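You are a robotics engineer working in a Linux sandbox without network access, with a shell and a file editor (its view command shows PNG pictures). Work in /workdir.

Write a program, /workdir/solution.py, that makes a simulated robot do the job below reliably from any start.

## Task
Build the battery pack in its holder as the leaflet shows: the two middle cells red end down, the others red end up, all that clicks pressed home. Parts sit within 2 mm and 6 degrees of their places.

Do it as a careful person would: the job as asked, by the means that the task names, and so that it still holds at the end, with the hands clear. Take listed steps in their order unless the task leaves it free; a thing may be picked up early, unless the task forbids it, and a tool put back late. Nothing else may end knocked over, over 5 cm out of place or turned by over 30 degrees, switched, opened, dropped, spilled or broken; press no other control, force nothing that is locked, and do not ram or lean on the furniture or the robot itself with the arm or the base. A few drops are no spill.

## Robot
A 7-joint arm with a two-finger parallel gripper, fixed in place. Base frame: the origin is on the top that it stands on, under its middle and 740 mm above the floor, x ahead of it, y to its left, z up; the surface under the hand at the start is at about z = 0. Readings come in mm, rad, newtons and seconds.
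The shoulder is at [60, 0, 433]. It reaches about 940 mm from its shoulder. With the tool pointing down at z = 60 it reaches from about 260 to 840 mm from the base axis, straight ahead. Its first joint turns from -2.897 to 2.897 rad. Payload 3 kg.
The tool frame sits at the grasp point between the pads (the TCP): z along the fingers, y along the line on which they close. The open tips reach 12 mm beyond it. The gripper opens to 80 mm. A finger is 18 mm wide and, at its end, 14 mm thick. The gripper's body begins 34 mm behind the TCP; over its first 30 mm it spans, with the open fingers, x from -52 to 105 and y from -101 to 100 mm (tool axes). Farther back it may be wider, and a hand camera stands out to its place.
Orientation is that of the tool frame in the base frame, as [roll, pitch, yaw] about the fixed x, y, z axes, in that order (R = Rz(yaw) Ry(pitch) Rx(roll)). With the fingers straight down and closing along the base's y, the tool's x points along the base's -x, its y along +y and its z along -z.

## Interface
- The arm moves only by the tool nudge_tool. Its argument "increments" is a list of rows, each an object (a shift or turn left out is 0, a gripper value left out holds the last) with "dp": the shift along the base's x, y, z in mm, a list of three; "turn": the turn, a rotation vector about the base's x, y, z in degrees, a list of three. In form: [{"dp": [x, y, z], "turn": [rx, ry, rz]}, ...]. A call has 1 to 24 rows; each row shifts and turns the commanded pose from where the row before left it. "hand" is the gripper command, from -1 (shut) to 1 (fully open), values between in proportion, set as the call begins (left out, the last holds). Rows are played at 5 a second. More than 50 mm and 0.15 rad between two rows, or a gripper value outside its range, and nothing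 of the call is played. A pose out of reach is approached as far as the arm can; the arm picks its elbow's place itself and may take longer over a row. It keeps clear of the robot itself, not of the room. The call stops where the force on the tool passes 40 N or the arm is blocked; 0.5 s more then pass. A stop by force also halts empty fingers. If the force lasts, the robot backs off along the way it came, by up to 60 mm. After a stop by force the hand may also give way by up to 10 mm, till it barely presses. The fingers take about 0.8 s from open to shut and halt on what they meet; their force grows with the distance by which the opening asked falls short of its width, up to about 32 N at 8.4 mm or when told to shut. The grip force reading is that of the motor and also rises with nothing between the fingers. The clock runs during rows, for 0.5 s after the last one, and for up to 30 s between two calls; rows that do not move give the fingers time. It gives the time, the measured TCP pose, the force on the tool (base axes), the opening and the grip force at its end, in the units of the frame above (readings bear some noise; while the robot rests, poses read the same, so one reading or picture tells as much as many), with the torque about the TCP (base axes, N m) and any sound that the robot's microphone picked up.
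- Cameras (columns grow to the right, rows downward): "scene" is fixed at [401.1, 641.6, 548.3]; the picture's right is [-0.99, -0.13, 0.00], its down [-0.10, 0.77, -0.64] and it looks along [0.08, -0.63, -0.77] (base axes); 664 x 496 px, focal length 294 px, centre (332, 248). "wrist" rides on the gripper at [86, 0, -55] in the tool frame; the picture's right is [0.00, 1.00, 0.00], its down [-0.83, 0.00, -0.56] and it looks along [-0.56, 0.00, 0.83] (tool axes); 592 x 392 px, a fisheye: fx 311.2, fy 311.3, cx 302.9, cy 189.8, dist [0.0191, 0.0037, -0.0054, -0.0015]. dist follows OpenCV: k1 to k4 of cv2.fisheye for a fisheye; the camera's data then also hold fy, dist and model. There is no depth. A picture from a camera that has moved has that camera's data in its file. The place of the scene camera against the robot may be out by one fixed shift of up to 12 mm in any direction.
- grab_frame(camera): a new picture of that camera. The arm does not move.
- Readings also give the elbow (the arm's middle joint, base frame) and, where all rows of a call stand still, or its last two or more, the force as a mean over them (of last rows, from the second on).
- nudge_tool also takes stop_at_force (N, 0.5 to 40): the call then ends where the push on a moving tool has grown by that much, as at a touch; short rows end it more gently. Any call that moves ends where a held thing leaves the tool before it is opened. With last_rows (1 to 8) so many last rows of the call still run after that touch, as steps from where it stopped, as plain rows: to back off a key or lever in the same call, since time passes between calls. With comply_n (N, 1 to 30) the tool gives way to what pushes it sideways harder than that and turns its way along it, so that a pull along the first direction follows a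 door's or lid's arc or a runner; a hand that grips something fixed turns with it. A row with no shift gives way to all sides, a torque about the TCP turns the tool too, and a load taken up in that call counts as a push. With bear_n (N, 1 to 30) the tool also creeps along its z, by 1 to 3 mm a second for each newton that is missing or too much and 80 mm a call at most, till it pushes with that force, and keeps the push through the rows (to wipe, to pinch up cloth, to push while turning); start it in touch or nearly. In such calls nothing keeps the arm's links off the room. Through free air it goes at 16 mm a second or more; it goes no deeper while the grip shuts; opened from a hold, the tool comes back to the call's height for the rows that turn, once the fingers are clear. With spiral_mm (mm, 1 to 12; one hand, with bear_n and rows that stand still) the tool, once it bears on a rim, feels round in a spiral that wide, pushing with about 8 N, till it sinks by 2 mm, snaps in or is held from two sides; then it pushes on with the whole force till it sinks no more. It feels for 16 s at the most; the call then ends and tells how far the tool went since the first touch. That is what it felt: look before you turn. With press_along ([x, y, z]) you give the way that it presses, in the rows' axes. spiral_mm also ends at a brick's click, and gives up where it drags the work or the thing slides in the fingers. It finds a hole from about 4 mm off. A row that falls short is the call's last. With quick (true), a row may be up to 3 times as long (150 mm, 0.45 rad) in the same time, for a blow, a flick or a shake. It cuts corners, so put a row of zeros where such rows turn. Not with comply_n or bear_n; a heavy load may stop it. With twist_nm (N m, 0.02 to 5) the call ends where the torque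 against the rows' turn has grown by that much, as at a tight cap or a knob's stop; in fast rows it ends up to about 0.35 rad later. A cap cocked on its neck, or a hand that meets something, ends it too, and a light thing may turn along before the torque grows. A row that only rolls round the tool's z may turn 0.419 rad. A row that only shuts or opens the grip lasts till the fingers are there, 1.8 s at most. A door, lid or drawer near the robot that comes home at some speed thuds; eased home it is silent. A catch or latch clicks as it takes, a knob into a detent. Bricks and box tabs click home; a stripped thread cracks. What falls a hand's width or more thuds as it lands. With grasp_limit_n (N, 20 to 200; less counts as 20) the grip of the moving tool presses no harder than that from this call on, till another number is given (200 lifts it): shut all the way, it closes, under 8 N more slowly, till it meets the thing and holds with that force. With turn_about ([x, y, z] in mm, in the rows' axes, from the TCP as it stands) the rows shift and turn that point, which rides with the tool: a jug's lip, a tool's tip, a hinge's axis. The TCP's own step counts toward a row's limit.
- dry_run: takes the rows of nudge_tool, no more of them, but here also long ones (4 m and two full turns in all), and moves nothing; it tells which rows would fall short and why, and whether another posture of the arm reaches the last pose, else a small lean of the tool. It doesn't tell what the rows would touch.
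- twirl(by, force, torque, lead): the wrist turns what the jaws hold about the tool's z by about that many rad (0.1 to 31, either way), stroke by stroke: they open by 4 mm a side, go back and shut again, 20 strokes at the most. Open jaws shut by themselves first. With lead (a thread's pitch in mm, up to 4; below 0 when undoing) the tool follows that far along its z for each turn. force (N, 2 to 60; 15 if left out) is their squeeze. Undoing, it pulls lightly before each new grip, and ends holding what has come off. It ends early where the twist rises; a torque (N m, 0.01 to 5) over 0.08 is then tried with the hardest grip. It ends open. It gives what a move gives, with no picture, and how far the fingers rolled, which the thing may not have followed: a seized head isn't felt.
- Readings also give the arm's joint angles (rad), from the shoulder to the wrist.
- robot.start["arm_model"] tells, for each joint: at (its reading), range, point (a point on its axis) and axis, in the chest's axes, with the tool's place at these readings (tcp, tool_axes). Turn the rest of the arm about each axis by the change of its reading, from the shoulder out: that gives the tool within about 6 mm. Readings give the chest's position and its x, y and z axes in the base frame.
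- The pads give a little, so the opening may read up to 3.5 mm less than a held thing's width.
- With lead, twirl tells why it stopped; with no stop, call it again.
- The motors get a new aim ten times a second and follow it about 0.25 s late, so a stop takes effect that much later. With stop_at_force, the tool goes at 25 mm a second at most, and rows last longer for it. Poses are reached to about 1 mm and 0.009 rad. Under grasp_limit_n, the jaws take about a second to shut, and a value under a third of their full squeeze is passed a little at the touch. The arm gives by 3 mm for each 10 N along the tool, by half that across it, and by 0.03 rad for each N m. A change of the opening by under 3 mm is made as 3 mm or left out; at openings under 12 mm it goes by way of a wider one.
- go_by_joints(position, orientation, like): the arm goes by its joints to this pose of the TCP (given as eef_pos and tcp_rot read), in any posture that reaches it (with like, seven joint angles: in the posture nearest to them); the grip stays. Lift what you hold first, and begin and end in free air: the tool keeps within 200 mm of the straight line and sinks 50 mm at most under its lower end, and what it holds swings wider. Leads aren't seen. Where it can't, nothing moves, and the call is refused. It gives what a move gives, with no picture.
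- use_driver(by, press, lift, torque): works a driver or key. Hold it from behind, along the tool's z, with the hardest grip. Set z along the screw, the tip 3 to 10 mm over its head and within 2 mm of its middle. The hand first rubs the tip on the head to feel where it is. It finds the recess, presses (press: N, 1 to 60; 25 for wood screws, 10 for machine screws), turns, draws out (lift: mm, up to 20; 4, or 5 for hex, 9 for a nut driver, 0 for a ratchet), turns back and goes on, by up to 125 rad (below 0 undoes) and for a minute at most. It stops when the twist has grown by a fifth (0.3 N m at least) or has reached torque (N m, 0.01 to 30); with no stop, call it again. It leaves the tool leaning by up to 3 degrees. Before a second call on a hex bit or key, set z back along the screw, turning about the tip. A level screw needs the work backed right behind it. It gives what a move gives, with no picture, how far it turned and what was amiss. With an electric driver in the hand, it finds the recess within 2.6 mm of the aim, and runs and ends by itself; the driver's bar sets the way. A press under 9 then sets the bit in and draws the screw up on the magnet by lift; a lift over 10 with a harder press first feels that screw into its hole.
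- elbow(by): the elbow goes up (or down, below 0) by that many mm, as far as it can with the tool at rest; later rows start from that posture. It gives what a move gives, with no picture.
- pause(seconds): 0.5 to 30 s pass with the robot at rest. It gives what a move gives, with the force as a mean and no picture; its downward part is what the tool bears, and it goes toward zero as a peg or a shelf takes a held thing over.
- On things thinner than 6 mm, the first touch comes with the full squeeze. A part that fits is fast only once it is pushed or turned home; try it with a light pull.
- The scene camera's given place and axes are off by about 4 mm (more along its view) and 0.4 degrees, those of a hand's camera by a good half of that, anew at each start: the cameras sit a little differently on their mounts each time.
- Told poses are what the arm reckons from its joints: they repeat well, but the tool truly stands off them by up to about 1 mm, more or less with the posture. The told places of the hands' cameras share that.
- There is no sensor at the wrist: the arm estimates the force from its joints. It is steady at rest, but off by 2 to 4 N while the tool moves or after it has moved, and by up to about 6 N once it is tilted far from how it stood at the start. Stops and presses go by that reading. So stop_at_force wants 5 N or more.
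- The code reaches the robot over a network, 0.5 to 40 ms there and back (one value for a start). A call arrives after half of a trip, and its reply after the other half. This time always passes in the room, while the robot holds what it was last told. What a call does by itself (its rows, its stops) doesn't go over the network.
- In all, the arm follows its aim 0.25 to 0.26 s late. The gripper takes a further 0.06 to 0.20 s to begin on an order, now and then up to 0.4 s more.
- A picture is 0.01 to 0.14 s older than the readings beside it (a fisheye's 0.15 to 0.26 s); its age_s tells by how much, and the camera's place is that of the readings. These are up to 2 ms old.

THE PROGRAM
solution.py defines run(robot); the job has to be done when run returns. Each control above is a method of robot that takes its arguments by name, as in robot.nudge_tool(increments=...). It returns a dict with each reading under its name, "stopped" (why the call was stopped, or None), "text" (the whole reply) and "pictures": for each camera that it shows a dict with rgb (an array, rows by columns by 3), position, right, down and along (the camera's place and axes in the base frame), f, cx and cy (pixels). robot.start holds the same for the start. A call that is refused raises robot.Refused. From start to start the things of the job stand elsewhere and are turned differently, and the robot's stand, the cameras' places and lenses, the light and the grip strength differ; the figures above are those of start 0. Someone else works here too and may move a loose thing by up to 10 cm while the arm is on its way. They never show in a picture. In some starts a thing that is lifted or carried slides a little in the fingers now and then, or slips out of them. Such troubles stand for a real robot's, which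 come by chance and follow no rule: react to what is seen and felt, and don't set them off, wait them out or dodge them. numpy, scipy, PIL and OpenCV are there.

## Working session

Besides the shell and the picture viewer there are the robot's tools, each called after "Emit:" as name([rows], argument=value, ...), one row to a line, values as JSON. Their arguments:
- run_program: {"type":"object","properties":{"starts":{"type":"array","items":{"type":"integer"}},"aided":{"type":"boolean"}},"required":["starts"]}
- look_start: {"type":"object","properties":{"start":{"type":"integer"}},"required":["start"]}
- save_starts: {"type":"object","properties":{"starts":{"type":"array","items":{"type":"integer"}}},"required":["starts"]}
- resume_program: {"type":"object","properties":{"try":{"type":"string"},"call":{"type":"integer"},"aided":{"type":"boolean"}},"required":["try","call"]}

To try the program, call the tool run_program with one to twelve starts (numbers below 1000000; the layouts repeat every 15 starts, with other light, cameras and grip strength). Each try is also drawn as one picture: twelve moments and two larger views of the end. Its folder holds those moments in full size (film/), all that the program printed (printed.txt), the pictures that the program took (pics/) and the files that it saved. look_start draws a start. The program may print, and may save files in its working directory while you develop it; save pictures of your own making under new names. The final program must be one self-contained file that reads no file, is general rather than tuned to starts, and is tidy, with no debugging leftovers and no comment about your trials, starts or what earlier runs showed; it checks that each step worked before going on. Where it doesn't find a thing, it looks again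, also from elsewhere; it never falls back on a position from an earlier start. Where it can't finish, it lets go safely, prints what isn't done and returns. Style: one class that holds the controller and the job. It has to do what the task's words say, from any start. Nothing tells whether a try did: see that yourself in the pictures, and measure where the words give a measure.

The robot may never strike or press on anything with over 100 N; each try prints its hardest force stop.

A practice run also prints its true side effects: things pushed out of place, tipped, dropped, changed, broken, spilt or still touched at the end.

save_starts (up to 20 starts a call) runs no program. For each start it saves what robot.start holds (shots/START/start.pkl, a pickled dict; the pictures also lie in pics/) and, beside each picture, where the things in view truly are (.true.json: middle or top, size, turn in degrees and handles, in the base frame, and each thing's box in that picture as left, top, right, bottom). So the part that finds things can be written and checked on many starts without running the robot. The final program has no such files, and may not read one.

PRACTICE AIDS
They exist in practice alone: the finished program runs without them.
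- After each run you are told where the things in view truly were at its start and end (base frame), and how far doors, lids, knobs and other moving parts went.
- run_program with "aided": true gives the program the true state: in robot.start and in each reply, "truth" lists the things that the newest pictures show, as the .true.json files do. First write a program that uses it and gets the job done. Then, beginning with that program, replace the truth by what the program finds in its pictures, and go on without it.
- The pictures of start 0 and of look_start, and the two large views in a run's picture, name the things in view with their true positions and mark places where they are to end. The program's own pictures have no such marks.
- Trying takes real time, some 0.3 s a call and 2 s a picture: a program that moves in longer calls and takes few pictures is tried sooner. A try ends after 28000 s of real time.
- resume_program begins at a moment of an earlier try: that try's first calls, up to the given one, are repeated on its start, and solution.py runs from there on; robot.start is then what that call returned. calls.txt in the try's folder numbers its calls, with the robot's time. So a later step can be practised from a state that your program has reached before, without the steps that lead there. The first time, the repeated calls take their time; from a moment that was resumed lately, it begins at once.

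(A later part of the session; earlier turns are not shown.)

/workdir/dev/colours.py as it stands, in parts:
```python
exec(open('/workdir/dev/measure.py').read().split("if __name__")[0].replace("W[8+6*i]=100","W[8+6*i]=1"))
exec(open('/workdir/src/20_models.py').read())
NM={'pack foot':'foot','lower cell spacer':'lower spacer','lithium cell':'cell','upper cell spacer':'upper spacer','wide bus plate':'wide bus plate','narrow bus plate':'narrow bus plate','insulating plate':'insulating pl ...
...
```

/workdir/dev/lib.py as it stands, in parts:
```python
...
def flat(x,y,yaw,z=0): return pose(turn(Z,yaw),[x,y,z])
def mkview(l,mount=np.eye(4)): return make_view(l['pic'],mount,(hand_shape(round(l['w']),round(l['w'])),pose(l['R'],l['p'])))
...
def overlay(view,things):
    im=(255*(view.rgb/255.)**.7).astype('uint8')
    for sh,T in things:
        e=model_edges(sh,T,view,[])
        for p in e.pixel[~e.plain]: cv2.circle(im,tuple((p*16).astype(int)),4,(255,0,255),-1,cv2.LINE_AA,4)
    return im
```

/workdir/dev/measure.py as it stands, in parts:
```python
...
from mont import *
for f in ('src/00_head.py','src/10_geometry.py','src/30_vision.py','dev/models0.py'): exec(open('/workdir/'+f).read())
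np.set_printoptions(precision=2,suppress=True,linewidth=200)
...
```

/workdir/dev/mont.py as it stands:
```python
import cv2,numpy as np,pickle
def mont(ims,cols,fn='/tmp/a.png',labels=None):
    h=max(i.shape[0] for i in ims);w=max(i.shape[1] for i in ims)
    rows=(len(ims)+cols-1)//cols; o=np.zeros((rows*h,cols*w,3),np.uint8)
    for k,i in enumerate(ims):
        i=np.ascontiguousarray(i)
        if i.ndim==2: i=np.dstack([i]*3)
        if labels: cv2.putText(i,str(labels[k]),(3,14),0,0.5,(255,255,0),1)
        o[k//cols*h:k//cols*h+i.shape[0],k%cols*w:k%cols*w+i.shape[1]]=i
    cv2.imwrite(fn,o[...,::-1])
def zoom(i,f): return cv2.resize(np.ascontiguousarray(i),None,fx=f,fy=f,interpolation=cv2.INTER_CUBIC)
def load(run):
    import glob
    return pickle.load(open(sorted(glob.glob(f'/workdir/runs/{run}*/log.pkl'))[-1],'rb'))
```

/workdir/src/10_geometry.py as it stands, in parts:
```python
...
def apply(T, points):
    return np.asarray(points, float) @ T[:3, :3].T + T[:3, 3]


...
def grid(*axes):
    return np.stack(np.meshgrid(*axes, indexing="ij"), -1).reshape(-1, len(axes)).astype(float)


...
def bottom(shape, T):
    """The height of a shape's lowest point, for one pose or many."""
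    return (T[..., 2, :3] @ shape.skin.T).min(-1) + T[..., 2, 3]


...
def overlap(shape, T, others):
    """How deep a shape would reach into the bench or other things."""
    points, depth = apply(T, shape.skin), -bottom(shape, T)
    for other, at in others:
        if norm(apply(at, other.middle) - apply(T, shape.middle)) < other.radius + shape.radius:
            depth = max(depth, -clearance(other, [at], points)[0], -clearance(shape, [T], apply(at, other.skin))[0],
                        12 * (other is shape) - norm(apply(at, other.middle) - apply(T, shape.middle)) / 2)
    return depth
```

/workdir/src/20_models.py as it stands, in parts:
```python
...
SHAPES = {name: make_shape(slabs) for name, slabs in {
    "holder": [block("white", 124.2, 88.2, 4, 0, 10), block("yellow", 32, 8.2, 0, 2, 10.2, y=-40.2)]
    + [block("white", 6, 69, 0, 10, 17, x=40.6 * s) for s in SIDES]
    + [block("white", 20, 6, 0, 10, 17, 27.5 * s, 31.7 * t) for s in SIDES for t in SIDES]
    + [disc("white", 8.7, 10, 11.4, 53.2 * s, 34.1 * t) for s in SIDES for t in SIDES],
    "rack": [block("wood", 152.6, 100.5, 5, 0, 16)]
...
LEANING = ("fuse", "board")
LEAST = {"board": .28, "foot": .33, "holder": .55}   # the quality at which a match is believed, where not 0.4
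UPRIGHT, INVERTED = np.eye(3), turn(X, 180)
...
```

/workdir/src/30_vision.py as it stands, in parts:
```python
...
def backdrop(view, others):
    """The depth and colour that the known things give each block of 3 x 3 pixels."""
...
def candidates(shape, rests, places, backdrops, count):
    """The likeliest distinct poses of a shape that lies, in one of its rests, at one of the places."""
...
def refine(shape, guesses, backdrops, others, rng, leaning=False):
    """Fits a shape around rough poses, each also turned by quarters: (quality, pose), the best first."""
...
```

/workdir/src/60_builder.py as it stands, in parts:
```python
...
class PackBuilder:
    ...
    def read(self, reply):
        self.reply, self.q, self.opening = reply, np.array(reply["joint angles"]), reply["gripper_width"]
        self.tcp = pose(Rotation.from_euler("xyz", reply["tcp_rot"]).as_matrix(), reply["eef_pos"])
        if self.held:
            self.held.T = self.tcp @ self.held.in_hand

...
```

```bash
cd /workdir && cat src/40_arm.py src/50_grasps.py; sed -n 1,230p src/60_builder.py
```

```text
# ---------------------------------------------------------------- kinematics

def make_arm(start):
    model, chest = start["arm_model"], pose(np.transpose(start["chest axes"]), start["chest position"])
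    axes = unit(np.array(model["axis"]) @ chest[:3, :3].T)
    home = chest @ pose(Rotation.from_matrix(np.transpose(model["tool_axes"])).as_matrix(), model["tcp"])
    low, high = np.transpose(model["range"]) + [[.06], [-.05]]
    low[3] = .56
    return SimpleNamespace(at=np.array(model["at"]), low=low, high=high, points=apply(chest, model["point"]),
                           axes=axes, cross=np.cross(np.eye(3), axes[:, None]), home=home)


def forward(arm, q):
    """For rows of joint angles: the tool's poses, and a point on each joint's axis and its direction."""
    T, points, axes = np.tile(np.eye(4), (len(q), 1, 1)), [], []
    for point, axis, K, a in zip(arm.points, arm.axes, arm.cross, (q - arm.at).T[:, :, None, None]):
        points.append(T[:, :3, :3] @ point + T[:, :3, 3])
        axes.append(T[:, :3, :3] @ axis)
        T[:, :3, :3] = T[:, :3, :3] @ (np.eye(3) + np.sin(a) * K + (1 - np.cos(a)) * (K @ K))
        T[:, :3, 3] = points[-1] - T[:, :3, :3] @ point
    return T @ arm.home, np.stack(points, 1), np.stack(axes, 1)


def inverse(arm, poses, seed=None):
    """Joint angles for poses of the tool, with the elbow up, and whether they reach them."""
    if seed is None:
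        heading = np.arctan2(poses[:, 1, 3], poses[:, 0, 3] - arm.points[0, 0])
        yaw = np.arctan2(-poses[:, 0, 1], poses[:, 1, 1])
        q, middle = np.tile([0, .5, 0, 2, 0, .7, 0], (len(poses), 1)), (arm.low[6] + arm.high[6]) / 2
        q[:, 0], q[:, 6] = heading, (heading - yaw - middle + np.pi) % (2 * np.pi) - np.pi + middle
    else:
        q = np.broadcast_to(seed, (len(poses), 7))
    ease, rounds = np.array([1, 1, .35, 1, 1, 1, 1]), 40 if seed is None else 14
    for k in range(rounds):
        T, points, axes = forward(arm, q)
        error = np.hstack([(poses - T)[:, :3, 3] / 300, np.cross(T[:, :3, :3], poses[:, :3, :3], axis=1).sum(2) / 2])
        J = np.concatenate([np.cross(axes, T[:, None, :3, 3] - points) / 300, axes], 2).transpose(0, 2, 1) * ease
        wish = -q * [0, 0, .5, 0, .05, 0, 0] * (k < rounds - 14)
        rest = np.linalg.solve(J @ J.transpose(0, 2, 1) + 1e-3 * np.eye(6), error[..., None] - J @ wish[..., None])
        step = ((J.transpose(0, 2, 1) @ rest)[..., 0] + wish) * ease
        q = np.clip(q + step / np.maximum(1, abs(step).max(1, keepdims=True) / .3), arm.low, arm.high)
    return q, (norm(error, axis=1) < .003) & ((T * poses)[:, :3, :3].sum((1, 2)) > 2)


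def tool_turn(heading, tilt=0):
    """The fingers down and the camera looking along a heading; a tilt swings the fingers that way."""
    return turn(Z, heading) @ turn(Y, -tilt) @ np.diag([-1., 1, -1])


def pinches(name, T, floor):
    """The ways to pinch a part from above: tool poses in the part's frame, with their width and merit."""
    shape, found = SHAPES[name], []
    for x, y, w, h, r, z0, z1 in [s[1:] for s in HANDLES.get(name, [])] or shape.size[:1]:
        centre, half, curved = np.array([x, y, (z0 + z1) / 2]), np.array([w, h, z1 - z0]) / 2, h == 2 * r
        for axis in FACETS[:24] if curved else FACETS[[0, 6, 12, 18, 24, 25]]:
            width = w if curved else 2 * half @ abs(axis)
            if width > 76 or abs(T[2, :3] @ axis) > .47:
                continue
            first = X if axis[2] else Z
            second = np.cross(axis, first)
            extent = half @ abs(first), 1.5 if curved else half @ abs(second) - .5 * r
            face = grid(*[(np.arange(n) + .5) / n * 2 - 1 for n in np.clip(np.int32(extent) * 4, 4, 40)]) * extent
            patch = 4 * np.prod(extent) / len(face) * (3 if curved else 1)
            for swing in np.arange(0, 360, 7.5):
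                c, s = np.cos(np.radians(swing)), np.sin(np.radians(swing))
                along, across = c * first + s * second, c * second - s * first
                if T[2, :3] @ along > -.48:
                    continue
                u, v = face @ [-s, c], face @ [c, s]
                offsets = np.unique(np.round(np.linspace(-1, 1, 9) * u.max() / 3)) * 3
                under, up = abs(u - offsets[:, None]) < 8.7, T[2, :3]
                depth = np.where(under, v, 99).min(1)[:, None] + [3, 4, 5.5, 7, 9, 11, 13, 16, 20, 25] - 12.6
                tips = (apply(T, centre)[2] + offsets * (up @ across) + 12.3 * (up @ along) - 9 * abs(up @ across)
                        - (width / 2 + 20) * abs(up @ axis))
                depth = np.c_[depth, (tips - floor - 1.2) / -(up @ along)]
                firm = under * np.clip((10 - abs(u - offsets[:, None])) / 4, .5, 1)
                area = patch * (firm[:, None] * (abs(v - depth[..., None] - 2) < 10.2)).sum(2)
                i, j = np.nonzero((area > 3) & (depth <= depth[:, -1:]))
                G = np.tile(pose(np.c_[across, axis, along]), (len(i), 1, 1))
                G[:, :3, 3] = centre + np.outer(offsets[i], across) + np.outer(depth[i, j], along)
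                lever = abs((G[:, :3, 3] - shape.middle) @ across)
                merit = .6 * np.log(np.minimum(area[i, j], 200)) - lever / 50 - abs(offsets[i]) / 60 - .5 * (width > 70)
                found.append((G, np.full(len(i), width), np.full(len(i), swing), merit + T[2, :3] @ -along))
    return [np.concatenate(column) for column in zip(*found)]


# ---------------------------------------------------------------- the controller and the job

class PackBuilder:
    """Finds the parts with the wrist camera and builds the pack from them, checking each step."""

    def __init__(self, robot):
        self.robot, self.arm, self.rng = robot, make_arm(robot.start), np.random.default_rng(0)
        self.mount, self.held, self.bench = np.eye(4), None, 0.
        self.things = [SimpleNamespace(name=name, shape=SHAPES[name], T=None, loose=name not in FURNITURE, views=[])
                       for name in SEARCH_ORDER]
        self.holder, self.leaflet = self.named("holder")[0], self.named("leaflet")[0]
        self.named("plinth")[0].T = np.eye(4)
        self.read(robot.start)

    def named(self, name):
        return [thing for thing in self.things if thing.name == name]

    def known(self, *without):
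        return [t for t in self.things if t.T is not None and not any(t is other for other in without)]

    def scenery(self, *without):
        return [(thing.shape, thing.T) for thing in self.known(*without)]

    # ------------------------------------------------------------ moving

    def read(self, reply):
        self.reply, self.q, self.opening = reply, np.array(reply["joint angles"]), reply["gripper_width"]
        self.tcp = pose(Rotation.from_euler("xyz", reply["tcp_rot"]).as_matrix(), reply["eef_pos"])
        if self.held:
            self.held.T = self.tcp @ self.held.in_hand

    def call(self, control, **arguments):
        """Works a control of the robot; tells why it stopped early, if it did."""
        self.read(getattr(self.robot, control)(**arguments))
        if self.held and self.opening < self.held.width - 4:
            thing, self.held = self.held, None
            thing.views = []
            raise RuntimeError(f"the {thing.name} slipped out of the fingers")
        return self.reply["stopped"]

    def slide(self, T, speed=150, **options):
        """Goes to a pose in a straight line; tells whether nothing stopped it."""
        shift, spin = T[:3, 3] - self.tcp[:3, 3], np.degrees(rotvec(T[:3, :3] @ self.tcp[:3, :3].T))
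        count = int(max(norm(shift) / (speed / 5), norm(spin) / 6)) + 1
        rows = [{"dp": (shift / count).tolist(), "turn": (spin / count).tolist()}] * count
        return not any(self.call("nudge_tool", increments=rows[i:i + 24], **options) for i in range(0, count, 24))

    def settle(self, T):
        """Takes out what a move to a pose has left over."""
        for _ in range(3):
            if norm(T[:3, 3] - self.tcp[:3, 3]) > .25 or angle(T, self.tcp) > .25:
                self.slide(T, 40)

    def grip(self, opening, **options):
        self.call("nudge_tool", increments=[{"dp": [0, 0, 0]}] * 3, hand=min(opening, 80) / 40 - 1, **options)

    def hand(self):
        return hand_shape(round(self.opening), round(self.opening))

    def obstacles(self, around, *without, reach=330):
        """Surface points of the known things near a place."""
        points = np.vstack([apply(T, shape.skin) for shape, T in self.scenery(self.held, *without)])
        return points[norm(points[:, :2] - around[:2], axis=1) < reach]

    def reach(self, poses, seed=None):
        """Joint angles for poses, and whether the arm gets there clear of the leaflet and the wall."""
        q, good = inverse(self.arm, poses, seed)
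        return q, good & self.arm_clear(q)

    def arm_clear(self, q):
        if self.holder.T is None:
            return np.ones(len(q), bool)
        tool, joints, _ = forward(self.arm, q)
        elbow, wrist = joints[:, 3], joints[:, 5]
        balls = np.stack([elbow, (elbow + wrist) / 2, (elbow + 3 * wrist) / 4, wrist, joints[:, 6], tool[:, :3, 3]], 1)
        good = (apply(inv(self.holder.T), balls)[..., 1] < WALL - 110).all(1)
        for thing in self.leaflet, self.named("plinth")[0]:
            if thing.T is not None:
                good &= (distance(thing.shape, apply(inv(thing.T), balls[:, 2:5])) > 75).all(1)
        return good

    def room(self, poses, most):
        """How near the hand and what it holds come to the bench or to other things, at each pose."""
        points = self.obstacles(poses[len(poses) // 2, :3, 3], reach=2000)
        bodies = [(self.hand(), poses)] + ([(self.held.shape, poses @ self.held.in_hand)] if self.held else [])
        points = points[points[:, 2] > min(bottom(shape, at).min() for shape, at in bodies) - most]
        return np.min([np.minimum(clearance(shape, at, points, most), bottom(shape, at)) for shape, at in bodies], 0)

    def travel(self, T):
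        """Goes to a pose in free air by the joints, rising on the way as far as is needed."""
        (goal,), _ = inverse(self.arm, T[None])
        for height in (0, 90, 130, 170, 220, 280, 340, 420):
            ends = np.array([shifted(P, Z * max(height - P[2, 3], 0)) for P in (self.tcp, T)])
            (up, over), good = inverse(self.arm, ends, np.array([self.q, goal]))
            path = np.linspace(up, over, int(abs(over - up).max() / .04) + 3)
            poses = forward(self.arm, path)[0]
            if self.room(poses, 18.).min() >= 18 and self.arm_clear(path).all():
                break
        if ends[0, 2, 3] > self.tcp[2, 3] + 1:
            self.slide(ends[0])
        legs = int(abs(over - up)[:6].max() / .8) + 1
        for q in np.linspace(up, over, legs + 1)[1:]:
            P = forward(self.arm, q[None])[0][0]
            if self.call("go_by_joints", position=P[:3, 3].tolist(), like=q.tolist(),
                         orientation=Rotation.from_matrix(P[:3, :3]).as_euler("xyz").tolist()):
                raise RuntimeError(f"the arm was stopped on its way: {self.reply['stopped']}")
        if ends[1, 2, 3] > T[2, 3] + 1 and not self.slide(T, 100):
            raise RuntimeError(f"the arm was stopped on its way down: {self.reply['stopped']}")

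    # ------------------------------------------------------------ looking

    def look(self):
        self.call("pause", seconds=.5)
        picture = self.robot.grab_frame(camera="wrist")["pictures"]["wrist"]
        return make_view(picture, self.mount, (self.hand(), self.tcp))

    def look_at(self, point, distance, heading=None, tilt=-10, unlike=None):
        """A picture of a point from about this distance, heading and tilt, or from unlike another view's side."""
        radial = np.degrees(np.arctan2(point[1], point[0] - 60))
        turns, tilts, ranges = grid(np.arange(-120, 181, 30), np.arange(-58, 39, 12), [1, 1.25, 1.6]).T
        R = np.array([tool_turn(radial + a, b) for a, b in zip(turns, tilts)])
        eyes = point - R @ SIGHT * distance * ranges[:, None]
        poses = np.array([pose(r, eye - r @ CAMERA) for r, eye in zip(R, eyes)])
        q, good = self.reach(poses)
        good &= self.room(poses, 30.) >= 30
        for shape, T in self.scenery():
            if shape.radius > 45 and overlap(SHAPES["cap"], pose(p=point), [(shape, T)]) < 1:
                good &= cast(shape, T, point, unit(eyes - point))[0] > distance
        cost = abs(tilts - tilt) / 20 + 4 * ranges + abs(q - self.q).sum(1) / 3 + 100 * ~good
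        if heading is not None:
            cost += abs(turns - heading) / 10
        if unlike:
            cost += 15 * np.maximum(unit(eyes - point) @ unit(unlike.T[:3, 3] - point) - .75, 0)
        if cost.min() < 100:
            self.travel(poses[cost.argmin()])
        return self.look()

    def find(self, name, views, places, rests=1):
        """Searches views for the missing things of a name."""
        shape = SHAPES[name]
        for _ in range(3):
            missing, others = [thing for thing in self.named(name) if thing.T is None], self.scenery()
            if not missing:
                return
            backdrops = [backdrop(view, others) for view in views]
            guesses = candidates(shape, RESTS[name][:rests], places(shape), backdrops, 2 * len(missing) + 1)
            before = len(missing)
            for score, T in refine(shape, guesses, backdrops, others, self.rng, name in LEANING or rests > 1):
                if missing and score > LEAST.get(name, .4) and overlap(shape, T, self.scenery()) < 8:
                    missing.pop().T = T
            if len(missing) == before:
                return

    def bench_places(self, shape, around=None, within=2000):
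        """A grid of the places on the bench where a shape may lie."""
        gap = np.clip(np.sort(shape.high - shape.low)[1] / 3.5, 5, 18)
        if self.holder.T is None:
            places = grid(np.arange(0, 850, gap), np.arange(-800, 800, gap))
            return places[abs(norm(places, axis=1) - 550) < 270]
        places = apply(self.holder.T, grid(np.arange(-540, 540, gap), np.arange(-230, 290, gap), [0]))[:, :2]
        return places if around is None else places[norm(places - around[:2], axis=1) < within]

    def find_holder(self):
        """Finds the holder and the leaflet behind it, and calibrates the camera on the holder."""
        self.slide(shifted(self.tcp, Z * max(400 - self.tcp[2, 3], 0)))
        views = []
        for headings, tilt in ((60, 0, -60), -8), ((-90, -30, 30, 90), -20):
            if self.holder.T is None:
                for heading in headings:
                    self.travel(pose(tool_turn(heading, tilt), (430, 0, 430)))
                    views.append(self.look())
                self.find("holder", views, self.bench_places)
        if self.holder.T is None:
            raise RuntimeError("the holder was not found")
        middle, shape = self.holder.T[:3, 3], self.leaflet.shape
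        views.append(self.look_at(apply(self.holder.T, (0, 120, 0)), 480, tilt=-34))
        T = self.holder.T @ pose(turn(X, -29), (0, 245, 2))
        T = anneal(shape, T, [backdrop(view, self.scenery()) for view in views], [60, 60, 0, 0, 0, 5], self.rng)[0]
        self.leaflet.T = fit(shape, T, views, self.scenery(), T, [20, 20, 3, 1, 1, 5], (10, 6, 4))
        for heading, tilt, distance in (90, 2, 230), (90, -34, 240), (0, -34, 240), (0, 2, 230), (-90, -34, 240), (-90, 2, 230):
            views.append(self.look_at(middle, distance, heading, tilt))
        self.mount, (self.holder.T,) = calibrate([(self.holder.shape, self.holder.T)], views, self.mount)
        self.bench = self.holder.T[2, 3]
        return views

    def survey(self, distance=400, rests=1):
        """Pictures of the whole bench, searched for all that is missing."""
        spots = [(x, y * s) for s, x in zip(SIDES * 2, (-375, -125, 125, 375)) for y in (-105, 105)]
        self.charts = [self.look_at(apply(self.holder.T, (x, y + 10, 0)), distance, tilt=-28) for x, y in spots]
        for name in dict.fromkeys(SEARCH_ORDER):
            self.find(name, self.charts, self.bench_places, rests)

    def search(self, thing):
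        """Looks for a thing round where it was last, then all over the bench."""
        last, thing.T = thing.T, None
        if last is not None:
            around = last[:3, 3] * [1, 1, 0]
            views = [self.look_at(around, 330, tilt=-28)]
            views.append(self.look_at(around, 330, unlike=views[0]))
            for rests in 1, None:
                self.find(thing.name, views, lambda shape: self.bench_places(shape, around, 190), rests or 9)
        for distance, rests in (400, 1), (330, 9):
            if thing.T is None:
                self.survey(distance, rests)
        if thing.T is None:
            raise RuntimeError(f"the {thing.name} was not found")

    def locate(self, thing):
        """Measures a loose thing's pose from close by, from two sides."""
        for _ in range(3):
            if thing.T is not None:
                middle, others = apply(thing.T, thing.shape.middle), self.scenery(thing)
                views = [self.look_at(middle, 185)]
                views.append(self.look_at(middle, 185, unlike=views[0]))
                backdrops = [backdrop(view, others) for view in views]
                results = refine(thing.shape, [thing.T], backdrops, others, self.rng, True)
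                if results and results[0][0] > LEAST.get(thing.name, .4):
                    thing.T, thing.views = self.levelled(thing, results[0][1], views), views
                    return
            self.search(thing)
        raise RuntimeError(f"the {thing.name} could not be made out")

    def levelled(self, thing, T, views):
        """A pose fitted anew as lying flat, if it nearly does."""
        shape, up = thing.shape, np.argmax(abs(T[2, :3]))
        lean = np.cross(T[:3, up] * np.sign(T[2, up]), Z)
        if norm(lean) > .06:
            return T
```

```bash
cd /workdir && sed -n 231,460p src/60_builder.py; cat dev/tail.py dev/make.py dev/lib.py
```

```text
        T = nudged(T, np.r_[0, 0, 0, lean], apply(T, shape.middle))
        above = bottom(shape, T) - self.bench
        prior, spread = (shifted(T, -Z * above), .3) if above < 2.5 else (T, 2)
        return fit(shape, T, views, self.scenery(thing), prior, [3, 3, spread, .1, .1, 5], (3, 2))

    # ------------------------------------------------------------ planning

    def hand_room(self, poses, widths, gaps, points):
        """How near fingers that close on these widths, and the padded hand, come to the bench or the points."""
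        room = np.zeros(len(poses))
        for width, gap in {*zip(widths, gaps)}:
            hand, these = hand_shape(round(width) + 3, min(round(width + 2 * gap), 80), 4), (widths == width) & (gaps == gap)
            room[these] = np.minimum(clearance(hand, poses[these], points, 6.), 2 * (bottom(hand, poses[these]) - self.bench))
        return room

    def usable(self, thing, G, widths, merit, ignore=(), judge=None):
        """Those of the best pinches that the hand can take where the thing lies: (row, gap, worth), best first."""
        points, own = self.obstacles(thing.T[:3, 3], thing, *ignore), apply(thing.T, thing.shape.skin)
        order = np.argsort(-merit)
        order = order[bottom(hand_shape(0, 0, 4), thing.T @ G[order]) > self.bench + 1]
        for chunk in np.array_split(order, len(order) // 400 + 1):
            poses = thing.T @ G[chunk]
            q, good = self.reach(poses)
            chunk, poses, q = chunk[good], poses[good], q[good]
            good = self.reach(poses @ pose(p=-Z * BACK), q)[1]
            good[good] = self.hand_room(poses[good], widths[chunk[good]], np.full(good.sum(), 4), own) > .8
            rows, gaps, poses, q = (np.repeat(a[good], 2, 0) for a in (chunk, np.zeros(len(chunk)), poses, q))
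            gaps[:] = np.resize([6, 3], len(gaps))
            room = self.hand_room(poses, widths[rows], gaps, points)
            limit = np.minimum(q - self.arm.low, self.arm.high - q).min(1, initial=.3)
            worth = merit[rows] + .25 * np.log(np.maximum(room, .01)) + gaps / 20 + limit - abs(q - self.q).sum(1) / 30
            worth[room < 1] = -np.inf
            if judge and np.isfinite(worth).any():
                worth[np.isfinite(worth)] += judge(rows[np.isfinite(worth)])
            best = [(rows[k], gaps[k], worth[k]) for k in np.argsort(-worth) if np.isfinite(worth[k])]
            if best:
                return best
        return []

    def plan_insertion(self, thing, task):
        """A grasp with which the thing can go straight to its seat, if there is one."""
        G, widths, _, merit = pinches(thing.name, thing.T, self.bench)
        seats = np.array([self.holder.T @ task.seat @ pose(turn(Z, yaw)) for yaw in task.yaws])
        keep = -G[:, :3, 2] @ task.seat[2, :3] > np.cos(np.radians(task.tilt + 1))
        if task.tilt < 45:
            keep &= norm(G[:, :2, 3], axis=1) < (26 if thing.name == "board" else 4)
        G, widths, merit, chosen = G[keep], widths[keep], merit[keep], {}
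        points = self.obstacles(seats[0, :3, 3], thing)

        def judge(rows):
            unique, back = np.unique(rows, return_inverse=True)
            poses = (seats @ G[unique, None]).reshape(-1, 4, 4)
            poses[:, 2, 3] += task.early
            q, good = self.reach(poses)
            room = np.zeros(len(poses))
            room[good] = self.hand_room(poses[good], widths[unique].repeat(len(seats))[good], np.full(good.sum(), 3.5), points)
            worth = np.where(room > .9, .25 * np.log(np.clip(room, .01, 3)) - abs(q[:, 6] - .5) / 20, -np.inf)
            worth = worth.reshape(len(unique), -1)
            chosen.update(zip(unique, worth.argmax(1)))
            return worth.max(1)[back]

        for row, gap, _ in self.usable(thing, G, widths, merit, judge=judge)[:1]:
            return SimpleNamespace(G=G[row], width=widths[row], gap=gap, yaw=task.yaws[chosen[row]])

    def plan_shift(self, thing, upward=None, keep_off=None):
        """A grasp and a free place to put the thing down, turned a quarter towards upward (+1 or -1) if it can be."""
        G, widths, swings, merit = (np.repeat(a, 2, 0) for a in pinches(thing.name, thing.T, self.bench))
        tilts = -swings % 90 - np.resize([0, 90], len(G))
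        tools = np.array([pose(tool_turn(0, tilt)) for tilt in np.arange(-90, 90, 7.5)])[np.int32(tilts / 7.5 + 12)]
        lying = tools @ inv(G)
        tools[:, :3, 3] = -(lying @ np.r_[thing.shape.middle, 1])[:, :3] * [1, 1, 0]
        tools[:, 2, 3] = self.bench - bottom(thing.shape, lying)
        stable = (abs(lying[:, 2, :3] @ np.array([R[2] for R in RESTS[thing.name]]).T) > .99).any(1)
        good = (stable | (is_round(thing.shape) and len(RESTS[thing.name]) > 1)) & (abs(tilts) < 55)
        drop = np.maximum(self.bench + 1.1 - bottom(hand_shape(0, 0, 4), tools), 0)
        tools[:, 2, 3] += drop
        good &= drop < (6 if len(RESTS[thing.name]) == 2 else .1)
        now = np.round(thing.T[2, 2]) if thing.name != "fuse" else 0
        gain = np.round(lying[:, 2, 2] - now) * (upward or 0)
        good &= (gain > 0) | (lying[:, 2, :3] @ thing.T[2, :3] > .6)
        for rows in np.flatnonzero(good & (gain > 0)), np.flatnonzero(good & (gain == 0)):
            tried = set()
            for row, gap, _ in self.usable(thing, G[rows], widths[rows], (merit - abs(tilts) / 150 - drop / 10)[rows]):
                k = rows[row]
                if tilts[k] not in tried:
                    tried.add(tilts[k])
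                    again = gain[k] > 0 and abs(lying[k, 2, 2]) < .5
                    place = self.free_place(thing, tools[k], G[k], widths[k], keep_off, again)
                    if place is not None:
                        return SimpleNamespace(G=G[k], width=widths[k], gap=gap, place=place)

    def free_place(self, thing, tool, G, width, keep_off, again):
        """Where on the bench a thing can be put down, with the tool standing like this to it, and taken up again."""
        spots = apply(self.holder.T, grid(np.arange(-420, 421, 20), np.arange(-160, 201, 20), [0])) * [1, 1, 0]
        spots = spots[abs(norm(spots, axis=1) - 560) < 150]
        points = self.obstacles(self.holder.T[:3, 3], thing, reach=2000)
        free = cKDTree(points[points[:, 2] < 120, :2]).query(spots[:, :2])[0] - norm(thing.shape.high - thing.shape.low) / 2
        cost = -np.minimum(free, 90) + norm(spots - thing.T[:3, 3], axis=1) / 25 + abs(norm(spots, axis=1) - 540) / 12
        if keep_off is not None:
            cost += np.maximum(200 - norm(spots - keep_off, axis=1), 0)
        for spot in spots[np.argsort(cost)][free[np.argsort(cost)] > 22][:80]:
            radial = np.degrees(np.arctan2(spot[1], spot[0] - 60))
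            poses = np.array([pose(turn(Z, radial + side + yaw), spot) @ tool for yaw in (0, 20, -20, 40, -40)
                              for side in (90, -90)])
            room = self.hand_room(poses, np.full(10, width), np.full(10, 6), points[norm(points - spot, axis=1) < 330])
            good = room > min(5, 2 * (bottom(hand_shape(0, 0, 4), tool) - self.bench) - .1)
            if good.any():
                q, reached = self.reach(poses)
                good &= reached
                good &= good.reshape(5, 2).all(1).repeat(2) | (not again)
                if good.any():
                    return poses[np.argmax(good - np.arange(10) // 2 / 10 - abs(q[:, 6] - self.q[6]) / 100)] @ inv(G)

    # ------------------------------------------------------------ handling

    def pick(self, thing, plan):
        """Takes a thing up with a planned grasp, after a last look at it."""
        self.grip(max(plan.width + 2 * plan.gap, 14))
        self.travel(thing.T @ plan.G @ pose(p=-Z * BACK))
        view, others = self.look(), self.scenery(thing)
        T = fit(thing.shape, thing.T, [view], others, thing.T, [1.5, 1.5, .2, .1, .1, 2], (5, 3, 2))
        if quality(thing.shape, T, [backdrop(view, others)], others) < .7 * LEAST.get(thing.name, .4):
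            raise RuntimeError(f"the {thing.name} is no longer where it was")
        thing.T = T
        grasp = T @ plan.G
        self.slide(grasp @ pose(p=-Z * 30), 80)
        self.settle(grasp @ pose(p=-Z * 30))
        free = self.slide(grasp @ pose(p=-Z * 5), 25, stop_at_force=7) and self.slide(grasp, 8, stop_at_force=6)
        if not free and norm(grasp[:3, 3] - self.tcp[:3, 3]) > 2.5:
            self.back_off()
            raise RuntimeError(f"the fingers met something on the way to the {thing.name}")
        self.grip(0)
        if not -4 < self.opening - plan.width < 2 or self.opening < 1:
            self.grip(plan.width + 2 * plan.gap)
            self.back_off()
            raise RuntimeError(f"the fingers missed the {thing.name}")
        thing.in_hand, thing.width, self.held = inv(self.tcp) @ T, self.opening, thing
        thing.in_hand[1, 3] = inv(plan.G)[1, 3]
        self.slide(shifted(self.tcp, Z * 25), 50)

    def back_off(self, by=40):
        self.slide(self.tcp @ pose(p=-Z * by), 80)

    def let_go(self, gap=5):
        thing, self.held = self.held, None
        self.grip(max(self.opening + 2 * gap + 1, 14))
        thing.views = []

    def check_hold(self, view):
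        """Measures how the held thing sits between the fingers."""
        thing, others = self.held, self.scenery(self.held)
        T = fit(thing.shape, thing.T, [view], others, thing.T, [1.5, 1, 1.5, .5, 3, .7], (6, 4, 2), self.tcp[:3, :3])
        score = quality(thing.shape, T, [backdrop(view, others)], others)
        thing.T, thing.in_hand = T, inv(self.tcp) @ T
        return score

    def put_down(self, place):
        """Sets the held thing down on the bench."""
        thing = self.held
        self.travel(shifted(place, Z * 30) @ inv(thing.in_hand))
        self.check_hold(self.look())
        goal = place @ inv(thing.in_hand)
        self.slide(shifted(goal, Z * 5), 25, stop_at_force=7) and self.slide(shifted(goal, -Z * 2), 5, stop_at_force=5)
        self.let_go()
        self.back_off()

    def insert(self, task, yaw):
        """Brings the held part over its seat, lines it up by sight and pushes it in."""
        thing = self.held
        seat = self.holder.T @ task.seat @ pose(turn(Z, yaw))
        self.travel(shifted(seat, Z * (task.entry + 25)) @ inv(thing.in_hand))
        self.check_hold(self.look())
        above = shifted(seat, Z * (task.entry + 4)) @ inv(thing.in_hand)
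        self.slide(above, 40)
        self.settle(above)
        self.check_hold(self.look())
        above = shifted(seat, Z * (task.entry + 4)) @ inv(thing.in_hand)
        self.settle(above)
        self.slide(shifted(above, -Z * (task.entry + 4 - task.early + 3 * (not task.early))), 6, stop_at_force=8)
        self.let_go(3)
        self.back_off(60)
        thing.T, thing.loose = seat, False

    # ------------------------------------------------------------ the job

    def shift(self, thing, upward=None, keep_off=None):
        plan = self.plan_shift(thing, upward, keep_off)
        if not plan:
            raise RuntimeError(f"no way was found to take the {thing.name}")
        self.pick(thing, plan)
        self.put_down(plan.place)

    def uncover(self):
        """Takes flat parts off whatever they lie on."""
        for thing in self.things:
            if thing.name in LEANING and thing.T is not None:
                grown = shifted(thing.T, -Z * 8)
                if bottom(thing.shape, thing.T) > 4 or any(clearance(thing.shape, [thing.T, grown], apply(T, s.skin)).min() < 4
                                                           for s, T in self.scenery(thing)):
                    self.locate(thing)
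                    self.shift(thing)

    def do(self, task):
        loose = [thing for thing in self.named(task.name) if thing.loose]
        thing = min(loose, key=lambda t: 1e4 if t.T is None else abs(norm(t.T[:3, 3]) - 540))
        for _ in range(5):
            self.locate(thing)
            plan = self.plan_insertion(thing, task)
            if plan:
                self.pick(thing, plan)
                return self.insert(task, plan.yaw)
            self.shift(thing, task.seat[2, 2])

    def build(self):
        self.find_holder()
        self.survey()
        self.uncover()
        for task in STEPS:
            self.do(task)


def run(robot):
    PackBuilder(robot).build()


# ================= development only
import pickle, time, traceback, base64, zlib
np.set_printoptions(precision=2, suppress=True, linewidth=200)
NM={'pack foot':'foot','lower cell spacer':'lower spacer','lithium cell':'cell','upper cell spacer':'upper spacer','protection board':'board','red fuse':'fuse','charge indicator':'indicator','pack sleeve':'sleeve','pack lid':'lid'}
class Spy:
    def __init__(s, robot): s.r=robot; s.start=robot.start; s.Refused=robot.Refused; s.n=CFG.get('call',0); s.b=None; s.pics=[]; s.truth=[]; s.calls=[]; s.wait=0
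    def __getattr__(s, name):
        def f(**k):
            t=time.time(); d=getattr(s.r,name)(**k); s.n+=1; s.wait+=time.time()-t
            if 'truth' in d: s.truth=d['truth']
            rec={a:b for a,b in d.items() if a not in('pictures','truth')}; s.calls.append((s.n,name,k,rec))
            if name=='grab_frame':
                P=dict(d['pictures'][k['camera']]); P['rgb']=cv2.imencode('.png',P['rgb'])[1]
                s.pics.append(dict(n=s.n,pic=P,p=s.b.tcp[:3,3],R=s.b.tcp[:3,:3],w=s.b.opening,truth=d.get('truth'),state=state(s.b)))
                return d
            extra=d['text'].split('\n'); extra=[l for l in extra if l.split(':')[0] not in d or 'sound' in l.split(':')[0]]
            if d['stopped'] or (extra and name!='grab_frame') or s.b.verbose: print('     ',s.n,name,{a:b for a,b in k.items() if a not in('increments','position','like','orientation')},np.array(d['eef_pos']),'F',np.array(d['ft_force']),'w',d['gripper_width'],d['stopped'] or '',' | '.join(extra))
            return d
        return f
def state(b):
    return dict(mount=b.mount,bench=b.bench,held=[i for i,t in enumerate(b.things) if t is b.held],
                things=[{k:v for k,v in vars(t).items() if k not in('shape','views')} for t in b.things],
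                **{k:getattr(b,k) for k in KEEP if hasattr(b,k)})
KEEP=('done','green')
def restore(b,S):
    for t,d in zip(b.things,S['things']): vars(t).update(d)
    b.mount,b.bench=S['mount'],S['bench']; b.held=b.things[S['held'][0]] if S['held'] else None
    for k in KEEP:
        if k in S: setattr(b,k,S[k])
def show(b,t):
    if t.T is None: return t.name+' missing'
    c=apply(t.T,t.shape.middle); s='%s c=%s up=%s yaw %.1f'%(t.name,c.round(1),t.T[2,:3].round(2),np.degrees(np.arctan2(t.T[1,0],t.T[0,0])))
    tr=[u for u in b.robot.truth if NM.get(u['name'],u['name'])==t.name]
    if tr: u=min(tr,key=lambda u:norm(c-u['centre'])); s+=' truth d=%s yaw %s tilt %s'%((c-u['centre']).round(1),u['yaw'],u['tilt'])
    return s
def wrap(name,after=None,verbose=False):
    old=getattr(PackBuilder,name)
    def f(b,*a,**k):
        t0=time.time(); n0=b.robot.n; w0=b.robot.wait; b.states[n0,name]=pickle.dumps(state(b)); v=b.verbose; b.verbose=v or verbose
        if name=='do': print('=== do',STEPS.index(a[0]) if False else [s is a[0] for s in STEPS].index(True),a[0].name,'call',n0,'t %.0f'%b.reply['time_s'])
        try: r=old(b,*a,**k)
        except RuntimeError as e: print('  !!',name,e); raise
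        finally: b.verbose=v
        if after: print('  %s@%d'%(name,n0),after(b,r,*a),'[%.0fs]'%(time.time()-t0-(b.robot.wait-w0)))
        return r
    setattr(PackBuilder,name,f)
def plan_text(b,r,t,*a):
    if not r: return None
    P=t.T@r.G; s='w %.0f gap %.0f tcp(part) %s tilt %.0f cam %+.0f'%(r.width,r.gap,r.G[:3,3].round(1),np.degrees(np.arccos(-P[2,2])),np.degrees(np.arcsin(P[2,0])))
    return s+(' -> %s up %s'%(r.place[:3,3].round(),r.place[2,:3].round()) if hasattr(r,'place') else '')
def hand_text(T): return '%s %s'%(T[:3,3].round(1),np.degrees(rotvec(T[:3,:3])).round(1))
wrap('find_holder',lambda b,r:'%s mount %s leaflet %s'%(show(b,b.holder),hand_text(b.mount),(inv(b.holder.T)@b.leaflet.T)[:3,3].round()))
wrap('survey',lambda b,r,*a:'missing %s'%[t.name for t in b.things if t.T is None])
wrap('search',lambda b,r,t:show(b,t))
wrap('locate',lambda b,r,t:show(b,t))
wrap('plan_insertion',plan_text); wrap('plan_shift',plan_text)
wrap('pick',lambda b,r,t,p:'w %.1f off %s'%(b.opening,hand_text(t.in_hand@p.G)))
_ch=PackBuilder.check_hold
def check_hold(b,*a):
    t=b.held; before=t.in_hand; r=_ch(b,*a); D=t.in_hand@inv(before); c=apply(before,t.shape.middle)
    print('    hold q %.2f moved %s turned %s'%(r,(apply(D,c)-c).round(1),np.degrees(rotvec(D[:3,:3])).round(1))); return r
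PackBuilder.check_hold=check_hold
wrap('put_down',lambda b,r,*a:''); wrap('insert',lambda b,r,*a:'',CFG.get('verbose',False)); wrap('do')
def run(robot):
    spy=Spy(robot); b=PackBuilder(spy); spy.b=b; b.verbose=False; b.states={}; t0=time.time()
    try:
        if 'state' in CFG: restore(b,pickle.loads(base64.b64decode(CFG['state'])))
        exec(CFG.get('code','b.build()'),globals(),dict(b=b))
    except Exception: traceback.print_exc(file=__import__('sys').stdout)
    pickle.dump(dict(pics=spy.pics,states=b.states,calls=spy.calls,end=state(b),start={k:v for k,v in robot.start.items() if k!='pictures'}),open('log.pkl','wb'))
    print('END calls',spy.n,'real %.0f wait %.0f sim %.0f'%(time.time()-t0,spy.wait,b.reply['time_s']))
"""make.py [final] | [code=...] [verbose=1] [from=RUN:CALL:METHOD]"""
import glob,sys,pickle,base64
src=''.join(open(f).read() for f in sorted(glob.glob('/workdir/src/*.py')))
if sys.argv[1:]!=['final']:
    cfg=dict(a.split('=',1) for a in sys.argv[1:])
    if 'code' in cfg and cfg['code'].endswith('.py'): cfg['code']=open(cfg['code']).read()
    if 'from' in cfg:
        r,n,m=cfg.pop('from').split(':'); cfg['call']=int(n)
        cfg['state']=base64.b64encode(pickle.load(open(glob.glob(f'/workdir/runs/{r}/log.pkl')[0],'rb'))['states'][int(n),m]).decode()
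    src+='\nCFG=%r\n'%cfg+open('/workdir/dev/tail.py').read()
open('/workdir/solution.py','w').write(src); compile(src,'s','exec')
import sys,time,glob,pickle; sys.path.insert(0,'/workdir/dev')
from mont import *
for f in sorted(glob.glob('/workdir/src/[0-8]*.py')): exec(compile(open(f).read(),f,'exec'))
np.set_printoptions(precision=2,suppress=True,linewidth=200)
NM={'pack foot':'foot','lower cell spacer':'lower spacer','lithium cell':'cell','upper cell spacer':'upper spacer','wide bus plate':'wide bus plate','narrow bus plate':'narrow bus plate','insulating plate':'insulating plate','protection board':'board','red fuse':'fuse','charge indicator':'indicator','pack sleeve':'sleeve','pack lid':'lid'}
HOLD={0:(551,197,180),1:(502,57,0),3:(548,197,180),6:(402,55,0),8:(433,-280,-45),13:(424,-280,-45),5:(525,-253,135)}
def flat(x,y,yaw,z=0): return pose(turn(Z,yaw),[x,y,z])
def mkview(l,mount=np.eye(4)): return make_view(l['pic'],mount,(hand_shape(round(l['w']),round(l['w'])),pose(l['R'],l['p'])))
def draw(view,shape,T,z=200,r=None,others=[],label=None,pad=6):
    e=model_edges(shape,T,view,others); c=project(view,apply(T,shape.middle)); r=r or int(shape.radius*311/norm(apply(T,shape.middle)-view.T[:3,3]))+pad
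    k=z/(2*r)
    im=cv2.warpAffine(view.rgb.astype('uint8'),np.array([[k,0,-k*(c[0]-r)],[0,k,-k*(c[1]-r)]]),(int(z),int(z)),flags=cv2.INTER_CUBIC); im=(255*(im/255.)**.7).astype('uint8')
    for p,pl in zip(e.pixel,e.plain): cv2.circle(im,tuple(((p-c+r)*k*16).astype(int)),6,(255,255,0) if pl else (255,0,255),-1,cv2.LINE_AA,4)
    if label: cv2.putText(im,label,(2,12),0,.42,(255,255,255),1,cv2.LINE_AA)
    return im
def overlay(view,things):
    im=(255*(view.rgb/255.)**.7).astype('uint8')
    for sh,T in things:
        e=model_edges(sh,T,view,[])
        for p in e.pixel[~e.plain]: cv2.circle(im,tuple((p*16).astype(int)),4,(255,0,255),-1,cv2.LINE_AA,4)
    return im
```

```bash
cd /workdir && cat > /tmp/h.py <<'E'
exec(open('/workdir/dev/lib.py').read())
L=pickle.load(open('/workdir/runs/011_start4/log.pkl','rb'))
def dec(l):
    l=dict(l); l['pic']=dict(l['pic']); l['pic']['rgb']=cv2.imdecode(l['pic']['rgb'],1); return l
views=[mkview(dec(l)) for l in L['pics']]
sh=SHAPES['holder']; rng=np.random.default_rng(0)
for v in views:
    b=backdrop(v,[(SHAPES['plinth'],np.eye(4))]); print((b.depth<300).mean(), v.T[:3,3])
backs=[backdrop(v,[(SHAPES['plinth'],np.eye(4))]) for v in views[:3]]
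gap=18
places = grid(np.arange(0, 850, gap), np.arange(-800, 800, gap)); places=places[abs(norm(places, axis=1) - 550) < 270]
g=candidates(sh,[UPRIGHT],places,backs,3)
print([x[:3,3] for x in g])
for s,T in refine(sh,g,backs,[],rng): print(s,T[:3,3],np.degrees(np.arctan2(T[1,0],T[0,0])),overlap(sh,T,[]))
im=np.hstack([overlay(v,[(sh,flat(550,197,180))]) for v in views[:3]]); cv2.imwrite('/tmp/a.png',im[...,::-1])
E
python /tmp/h.py
```

```text
0.15714630446773303 [393.4 -65.9 494.9]
0.15827099420849422 [354.8   0.9 494.6]
0.1463130860452289 [392.7  67.6 494.8]
0.1397071497517926 [432.2  62.7 509.8]
0.15635772890237176 [377.9  31.8 509.6]
0.16252413127413126 [377.7 -29.7 509.6]
0.15643529371207943 [431.5 -61.  509.3]
[array([558.02, 189.9 ,   0.  ]), array([413.98, 531.9 ,   0.  ]), array([306.02, 531.9 ,   0.  ])]
0.48342793585478305 [550.61 195.64  -8.04] 178.46687123432133 8.073161467088571
0.13526274337348504 [396.86 544.82  -2.83] 161.05298190601357 2.833924653007376
0.12833432186722227 [554.44 199.05 -14.83] -179.76807719395595 14.858474872027717
-0.28265428377371576 [326.46 544.61 -11.61] 171.23262052091223 11.611908226638025
```

```bash
cd /workdir && python - <<'E'
import re
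p='src/10_geometry.py'; s=open(p).read()
s=s.replace("points, depth = apply(T, shape.skin), -bottom(shape, T)","points, depth = apply(T, shape.skin), -bottom(shape, T) - shape.radius ** 2 / 400")
open(p,'w').write(s)
p='src/20_models.py'; s=open(p).read()
s=s.replace('"holder": .55}','"holder": .5}')
open(p,'w').write(s)
E
python dev/make.py verbose=1 code="b.find_holder(); b.survey(); b.uncover(); b.do(STEPS[0]); b.do(STEPS[1])"
```

```text
(no output)
```

Emit:
run_program(starts=[4], aided=true)

```text
start 4: the program ran to its end; ended at 184 s after 134 calls; force stops 0; side effects: none; picture: runs/012_start4/film.png
truly, at the start (base frame, mm): pack foot middle [434.0, 328.0, 6.0], turned -145.0 degrees; lower cell spacer middle [567.0, 360.0, 10.0], turned -24.0 degrees; lithium cell middle [830.0, 144.0, 37.0], turned -168.0 degrees; lithium cell middle [688.0, 37.0, 33.0], turned -83.0 degrees; lithium cell middle [785.0, 159.0, 37.0], turned 129.0 degrees; lithium cell middle [602.0, 28.0, 33.0], turned -172.0 degrees; lithium cell middle [454.0, 215.0, 33.0], turned 156.0 degrees; lithium cell middle [645.0, 81.0, 33.0], turned -94.0 degrees; upper cell spacer middle [164.0, 329.0, 7.0], turned 25.0 degrees; wide bus plate middle [376.0, 193.0, 8.0], turned 158.0 degrees; narrow bus plate middle [290.0, 39.0, 8.0], turned -31.0 degrees; insulating plate middle [811.0, 289.0, 18.0], turned 153.0 degrees; protection board middle [550.0, 99.0, 5.0], turned -72.0 degrees; red fuse middle [543.0, 289.0, 3.0], turned -36.0 degrees; charge indicator middle [594.0, 265.0, 7.0], turned 118.0 degrees; pack sleeve middle [282.0, 297.0, 28.0], turned 115.0 degrees
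truly, at the end (base frame, mm): pack foot middle [550.0, 195.0, 16.0], turned 180.0 degrees; lower cell spacer middle [553.0, 195.0, 29.0], turned 179.0 degrees; lithium cell middle [830.0, 144.0, 37.0], turned -168.0 degrees; lithium cell middle [688.0, 37.0, 33.0], turned -83.0 degrees; lithium cell middle [785.0, 159.0, 37.0], turned 129.0 degrees; lithium cell middle [602.0, 28.0, 33.0], turned -172.0 degrees; lithium cell middle [454.0, 215.0, 33.0], turned 156.0 degrees; lithium cell middle [645.0, 81.0, 33.0], turned -94.0 degrees; upper cell spacer middle [164.0, 329.0, 7.0], turned 25.0 degrees; wide bus plate middle [376.0, 193.0, 8.0], turned 158.0 degrees; narrow bus plate middle [290.0, 39.0, 8.0], turned -31.0 degrees; insulating plate middle [811.0, 289.0, 18.0], turned 153.0 degrees; protection board middle [550.0, 99.0, 5.0], turned -72.0 degrees; red fuse middle [543.0, 289.0, 3.0], turned -36.0 degrees; charge indicator middle [594.0, 265.0, 7.0], turned 118.0 degrees; pack sleeve middle [282.0, 297.0, 28.0], turned 115.0 degrees
194.5  35.2] F [-0.7  2.7  0.4] w 55.3  
    hold q 0.54 moved [ 0.2 -0.1 -0.1] turned [ 0.  0. -0.]
      94 nudge_tool {} [551.6 194.9  36. ] F [ 1.6  2.1 -0.5] w 55.3  
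      95 nudge_tool {} [550.9 194.   35.7] F [ 1.2  3.9 -0.8] w 55.3  
      96 nudge_tool {} [551.8 195.   35.8] F [0.1 3.1 0.8] w 55.3  
      97 nudge_tool {'stop_at_force': 8} [552.  194.9  25. ] F [-2.4  2.5  2.6] w 55.3 stopped in row 12: the force on the tool changed by as much as was asked; the commanded pose now lies on the row's line, as far along as the tool got 
      98 nudge_tool {'hand': 0.5574999999999999} [552.  194.9  25. ] F [-1.8  2.6  1.6] w 62.3  
      99 nudge_tool {} [551.6 194.5  84.9] F [ 0.1  1.1 -1.4] w 62.3  
  insert@82  [1s]
=== do 1 lower spacer call 99 t 144
  locate@99 lower spacer c=[568.9 360.7   8.3] up=[-0.  0.  1.] yaw -24.5 truth d=[ 1.9  0.7 -1.7] yaw -24.0 tilt 0 [2s]
  plan_insertion@105 w 50 gap 6 tcp(part) [ 0.  -0.  19.4] tilt 0 cam -0 [0s]
  pick@105 w 49.9 off [-0.1  0.1  0.1] [ 0.2 -0.1 -0.3] [0s]
      118 nudge_tool {} [568.7 361.1  89.5] F [0.5 2.4 0. ] w 49.9  
      119 go_by_joints {} [551.2 195.3  90.4] F [0.1 2.6 1.7] w 49.8  
      120 nudge_tool {} [552.1 195.7  64.2] F [-1.9  2.7 -1.3] w 49.8  
      121 pause {'seconds': 0.5} [552.  195.7  64.4] F [-2.   2.6 -1.3] w 49.8  
    hold q 0.33 moved [ 0.6 -0.5  1.1] turned [0.1 1.4 0.2]
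      123 nudge_tool {} [551.5 196.1  44.4] F [-1.   3.4  0.1] w 49.8  
      124 nudge_tool {} [551.4 196.2  44.6] F [-0.9  3.4  0. ] w 49.8  
      125 nudge_tool {} [553.1 196.6  44.5] F [-0.4 -0.2  0.9] w 49.8  
      126 nudge_tool {} [551.5 196.3  44.3] F [-1.1  3.   1.9] w 49.8  
      127 pause {'seconds': 0.5} [551.5 196.6  44.3] F [-1.1  3.   2. ] w 49.8  
    hold q 0.38 moved [-0.2  0.7  1.6] turned [-0.1  1.2 -0.8]
      129 nudge_tool {} [551.6 195.1  46.5] F [-0.2  3.  -0.2] w 49.8  
      130 nudge_tool {} [551.2 195.4  45. ] F [-1.3  1.3 -0.7] w 49.8  
      131 nudge_tool {} [551.1 195.4  46.7] F [-0.5  1.3 -1.6] w 49.8  
      132 nudge_tool {'stop_at_force': 8} [551.5 195.1  42.8] F [-0.6  0.   3. ] w 49.8 stopped in row 6: the force on the tool changed by as much as was asked; the commanded pose now lies on the row's line, as far along as the tool got 
      133 nudge_tool {'hand': 0.41999999999999993} [551.6 195.1  42.8] F [-0.3  1.4  2.7] w 56.8  
      134 nudge_tool {} [548.9 194.9 103. ] F [ 0.   2.6 -0.2] w 56.8  
  insert@117  [1s]
END calls 134 real 158 wait 108 sim 184
```

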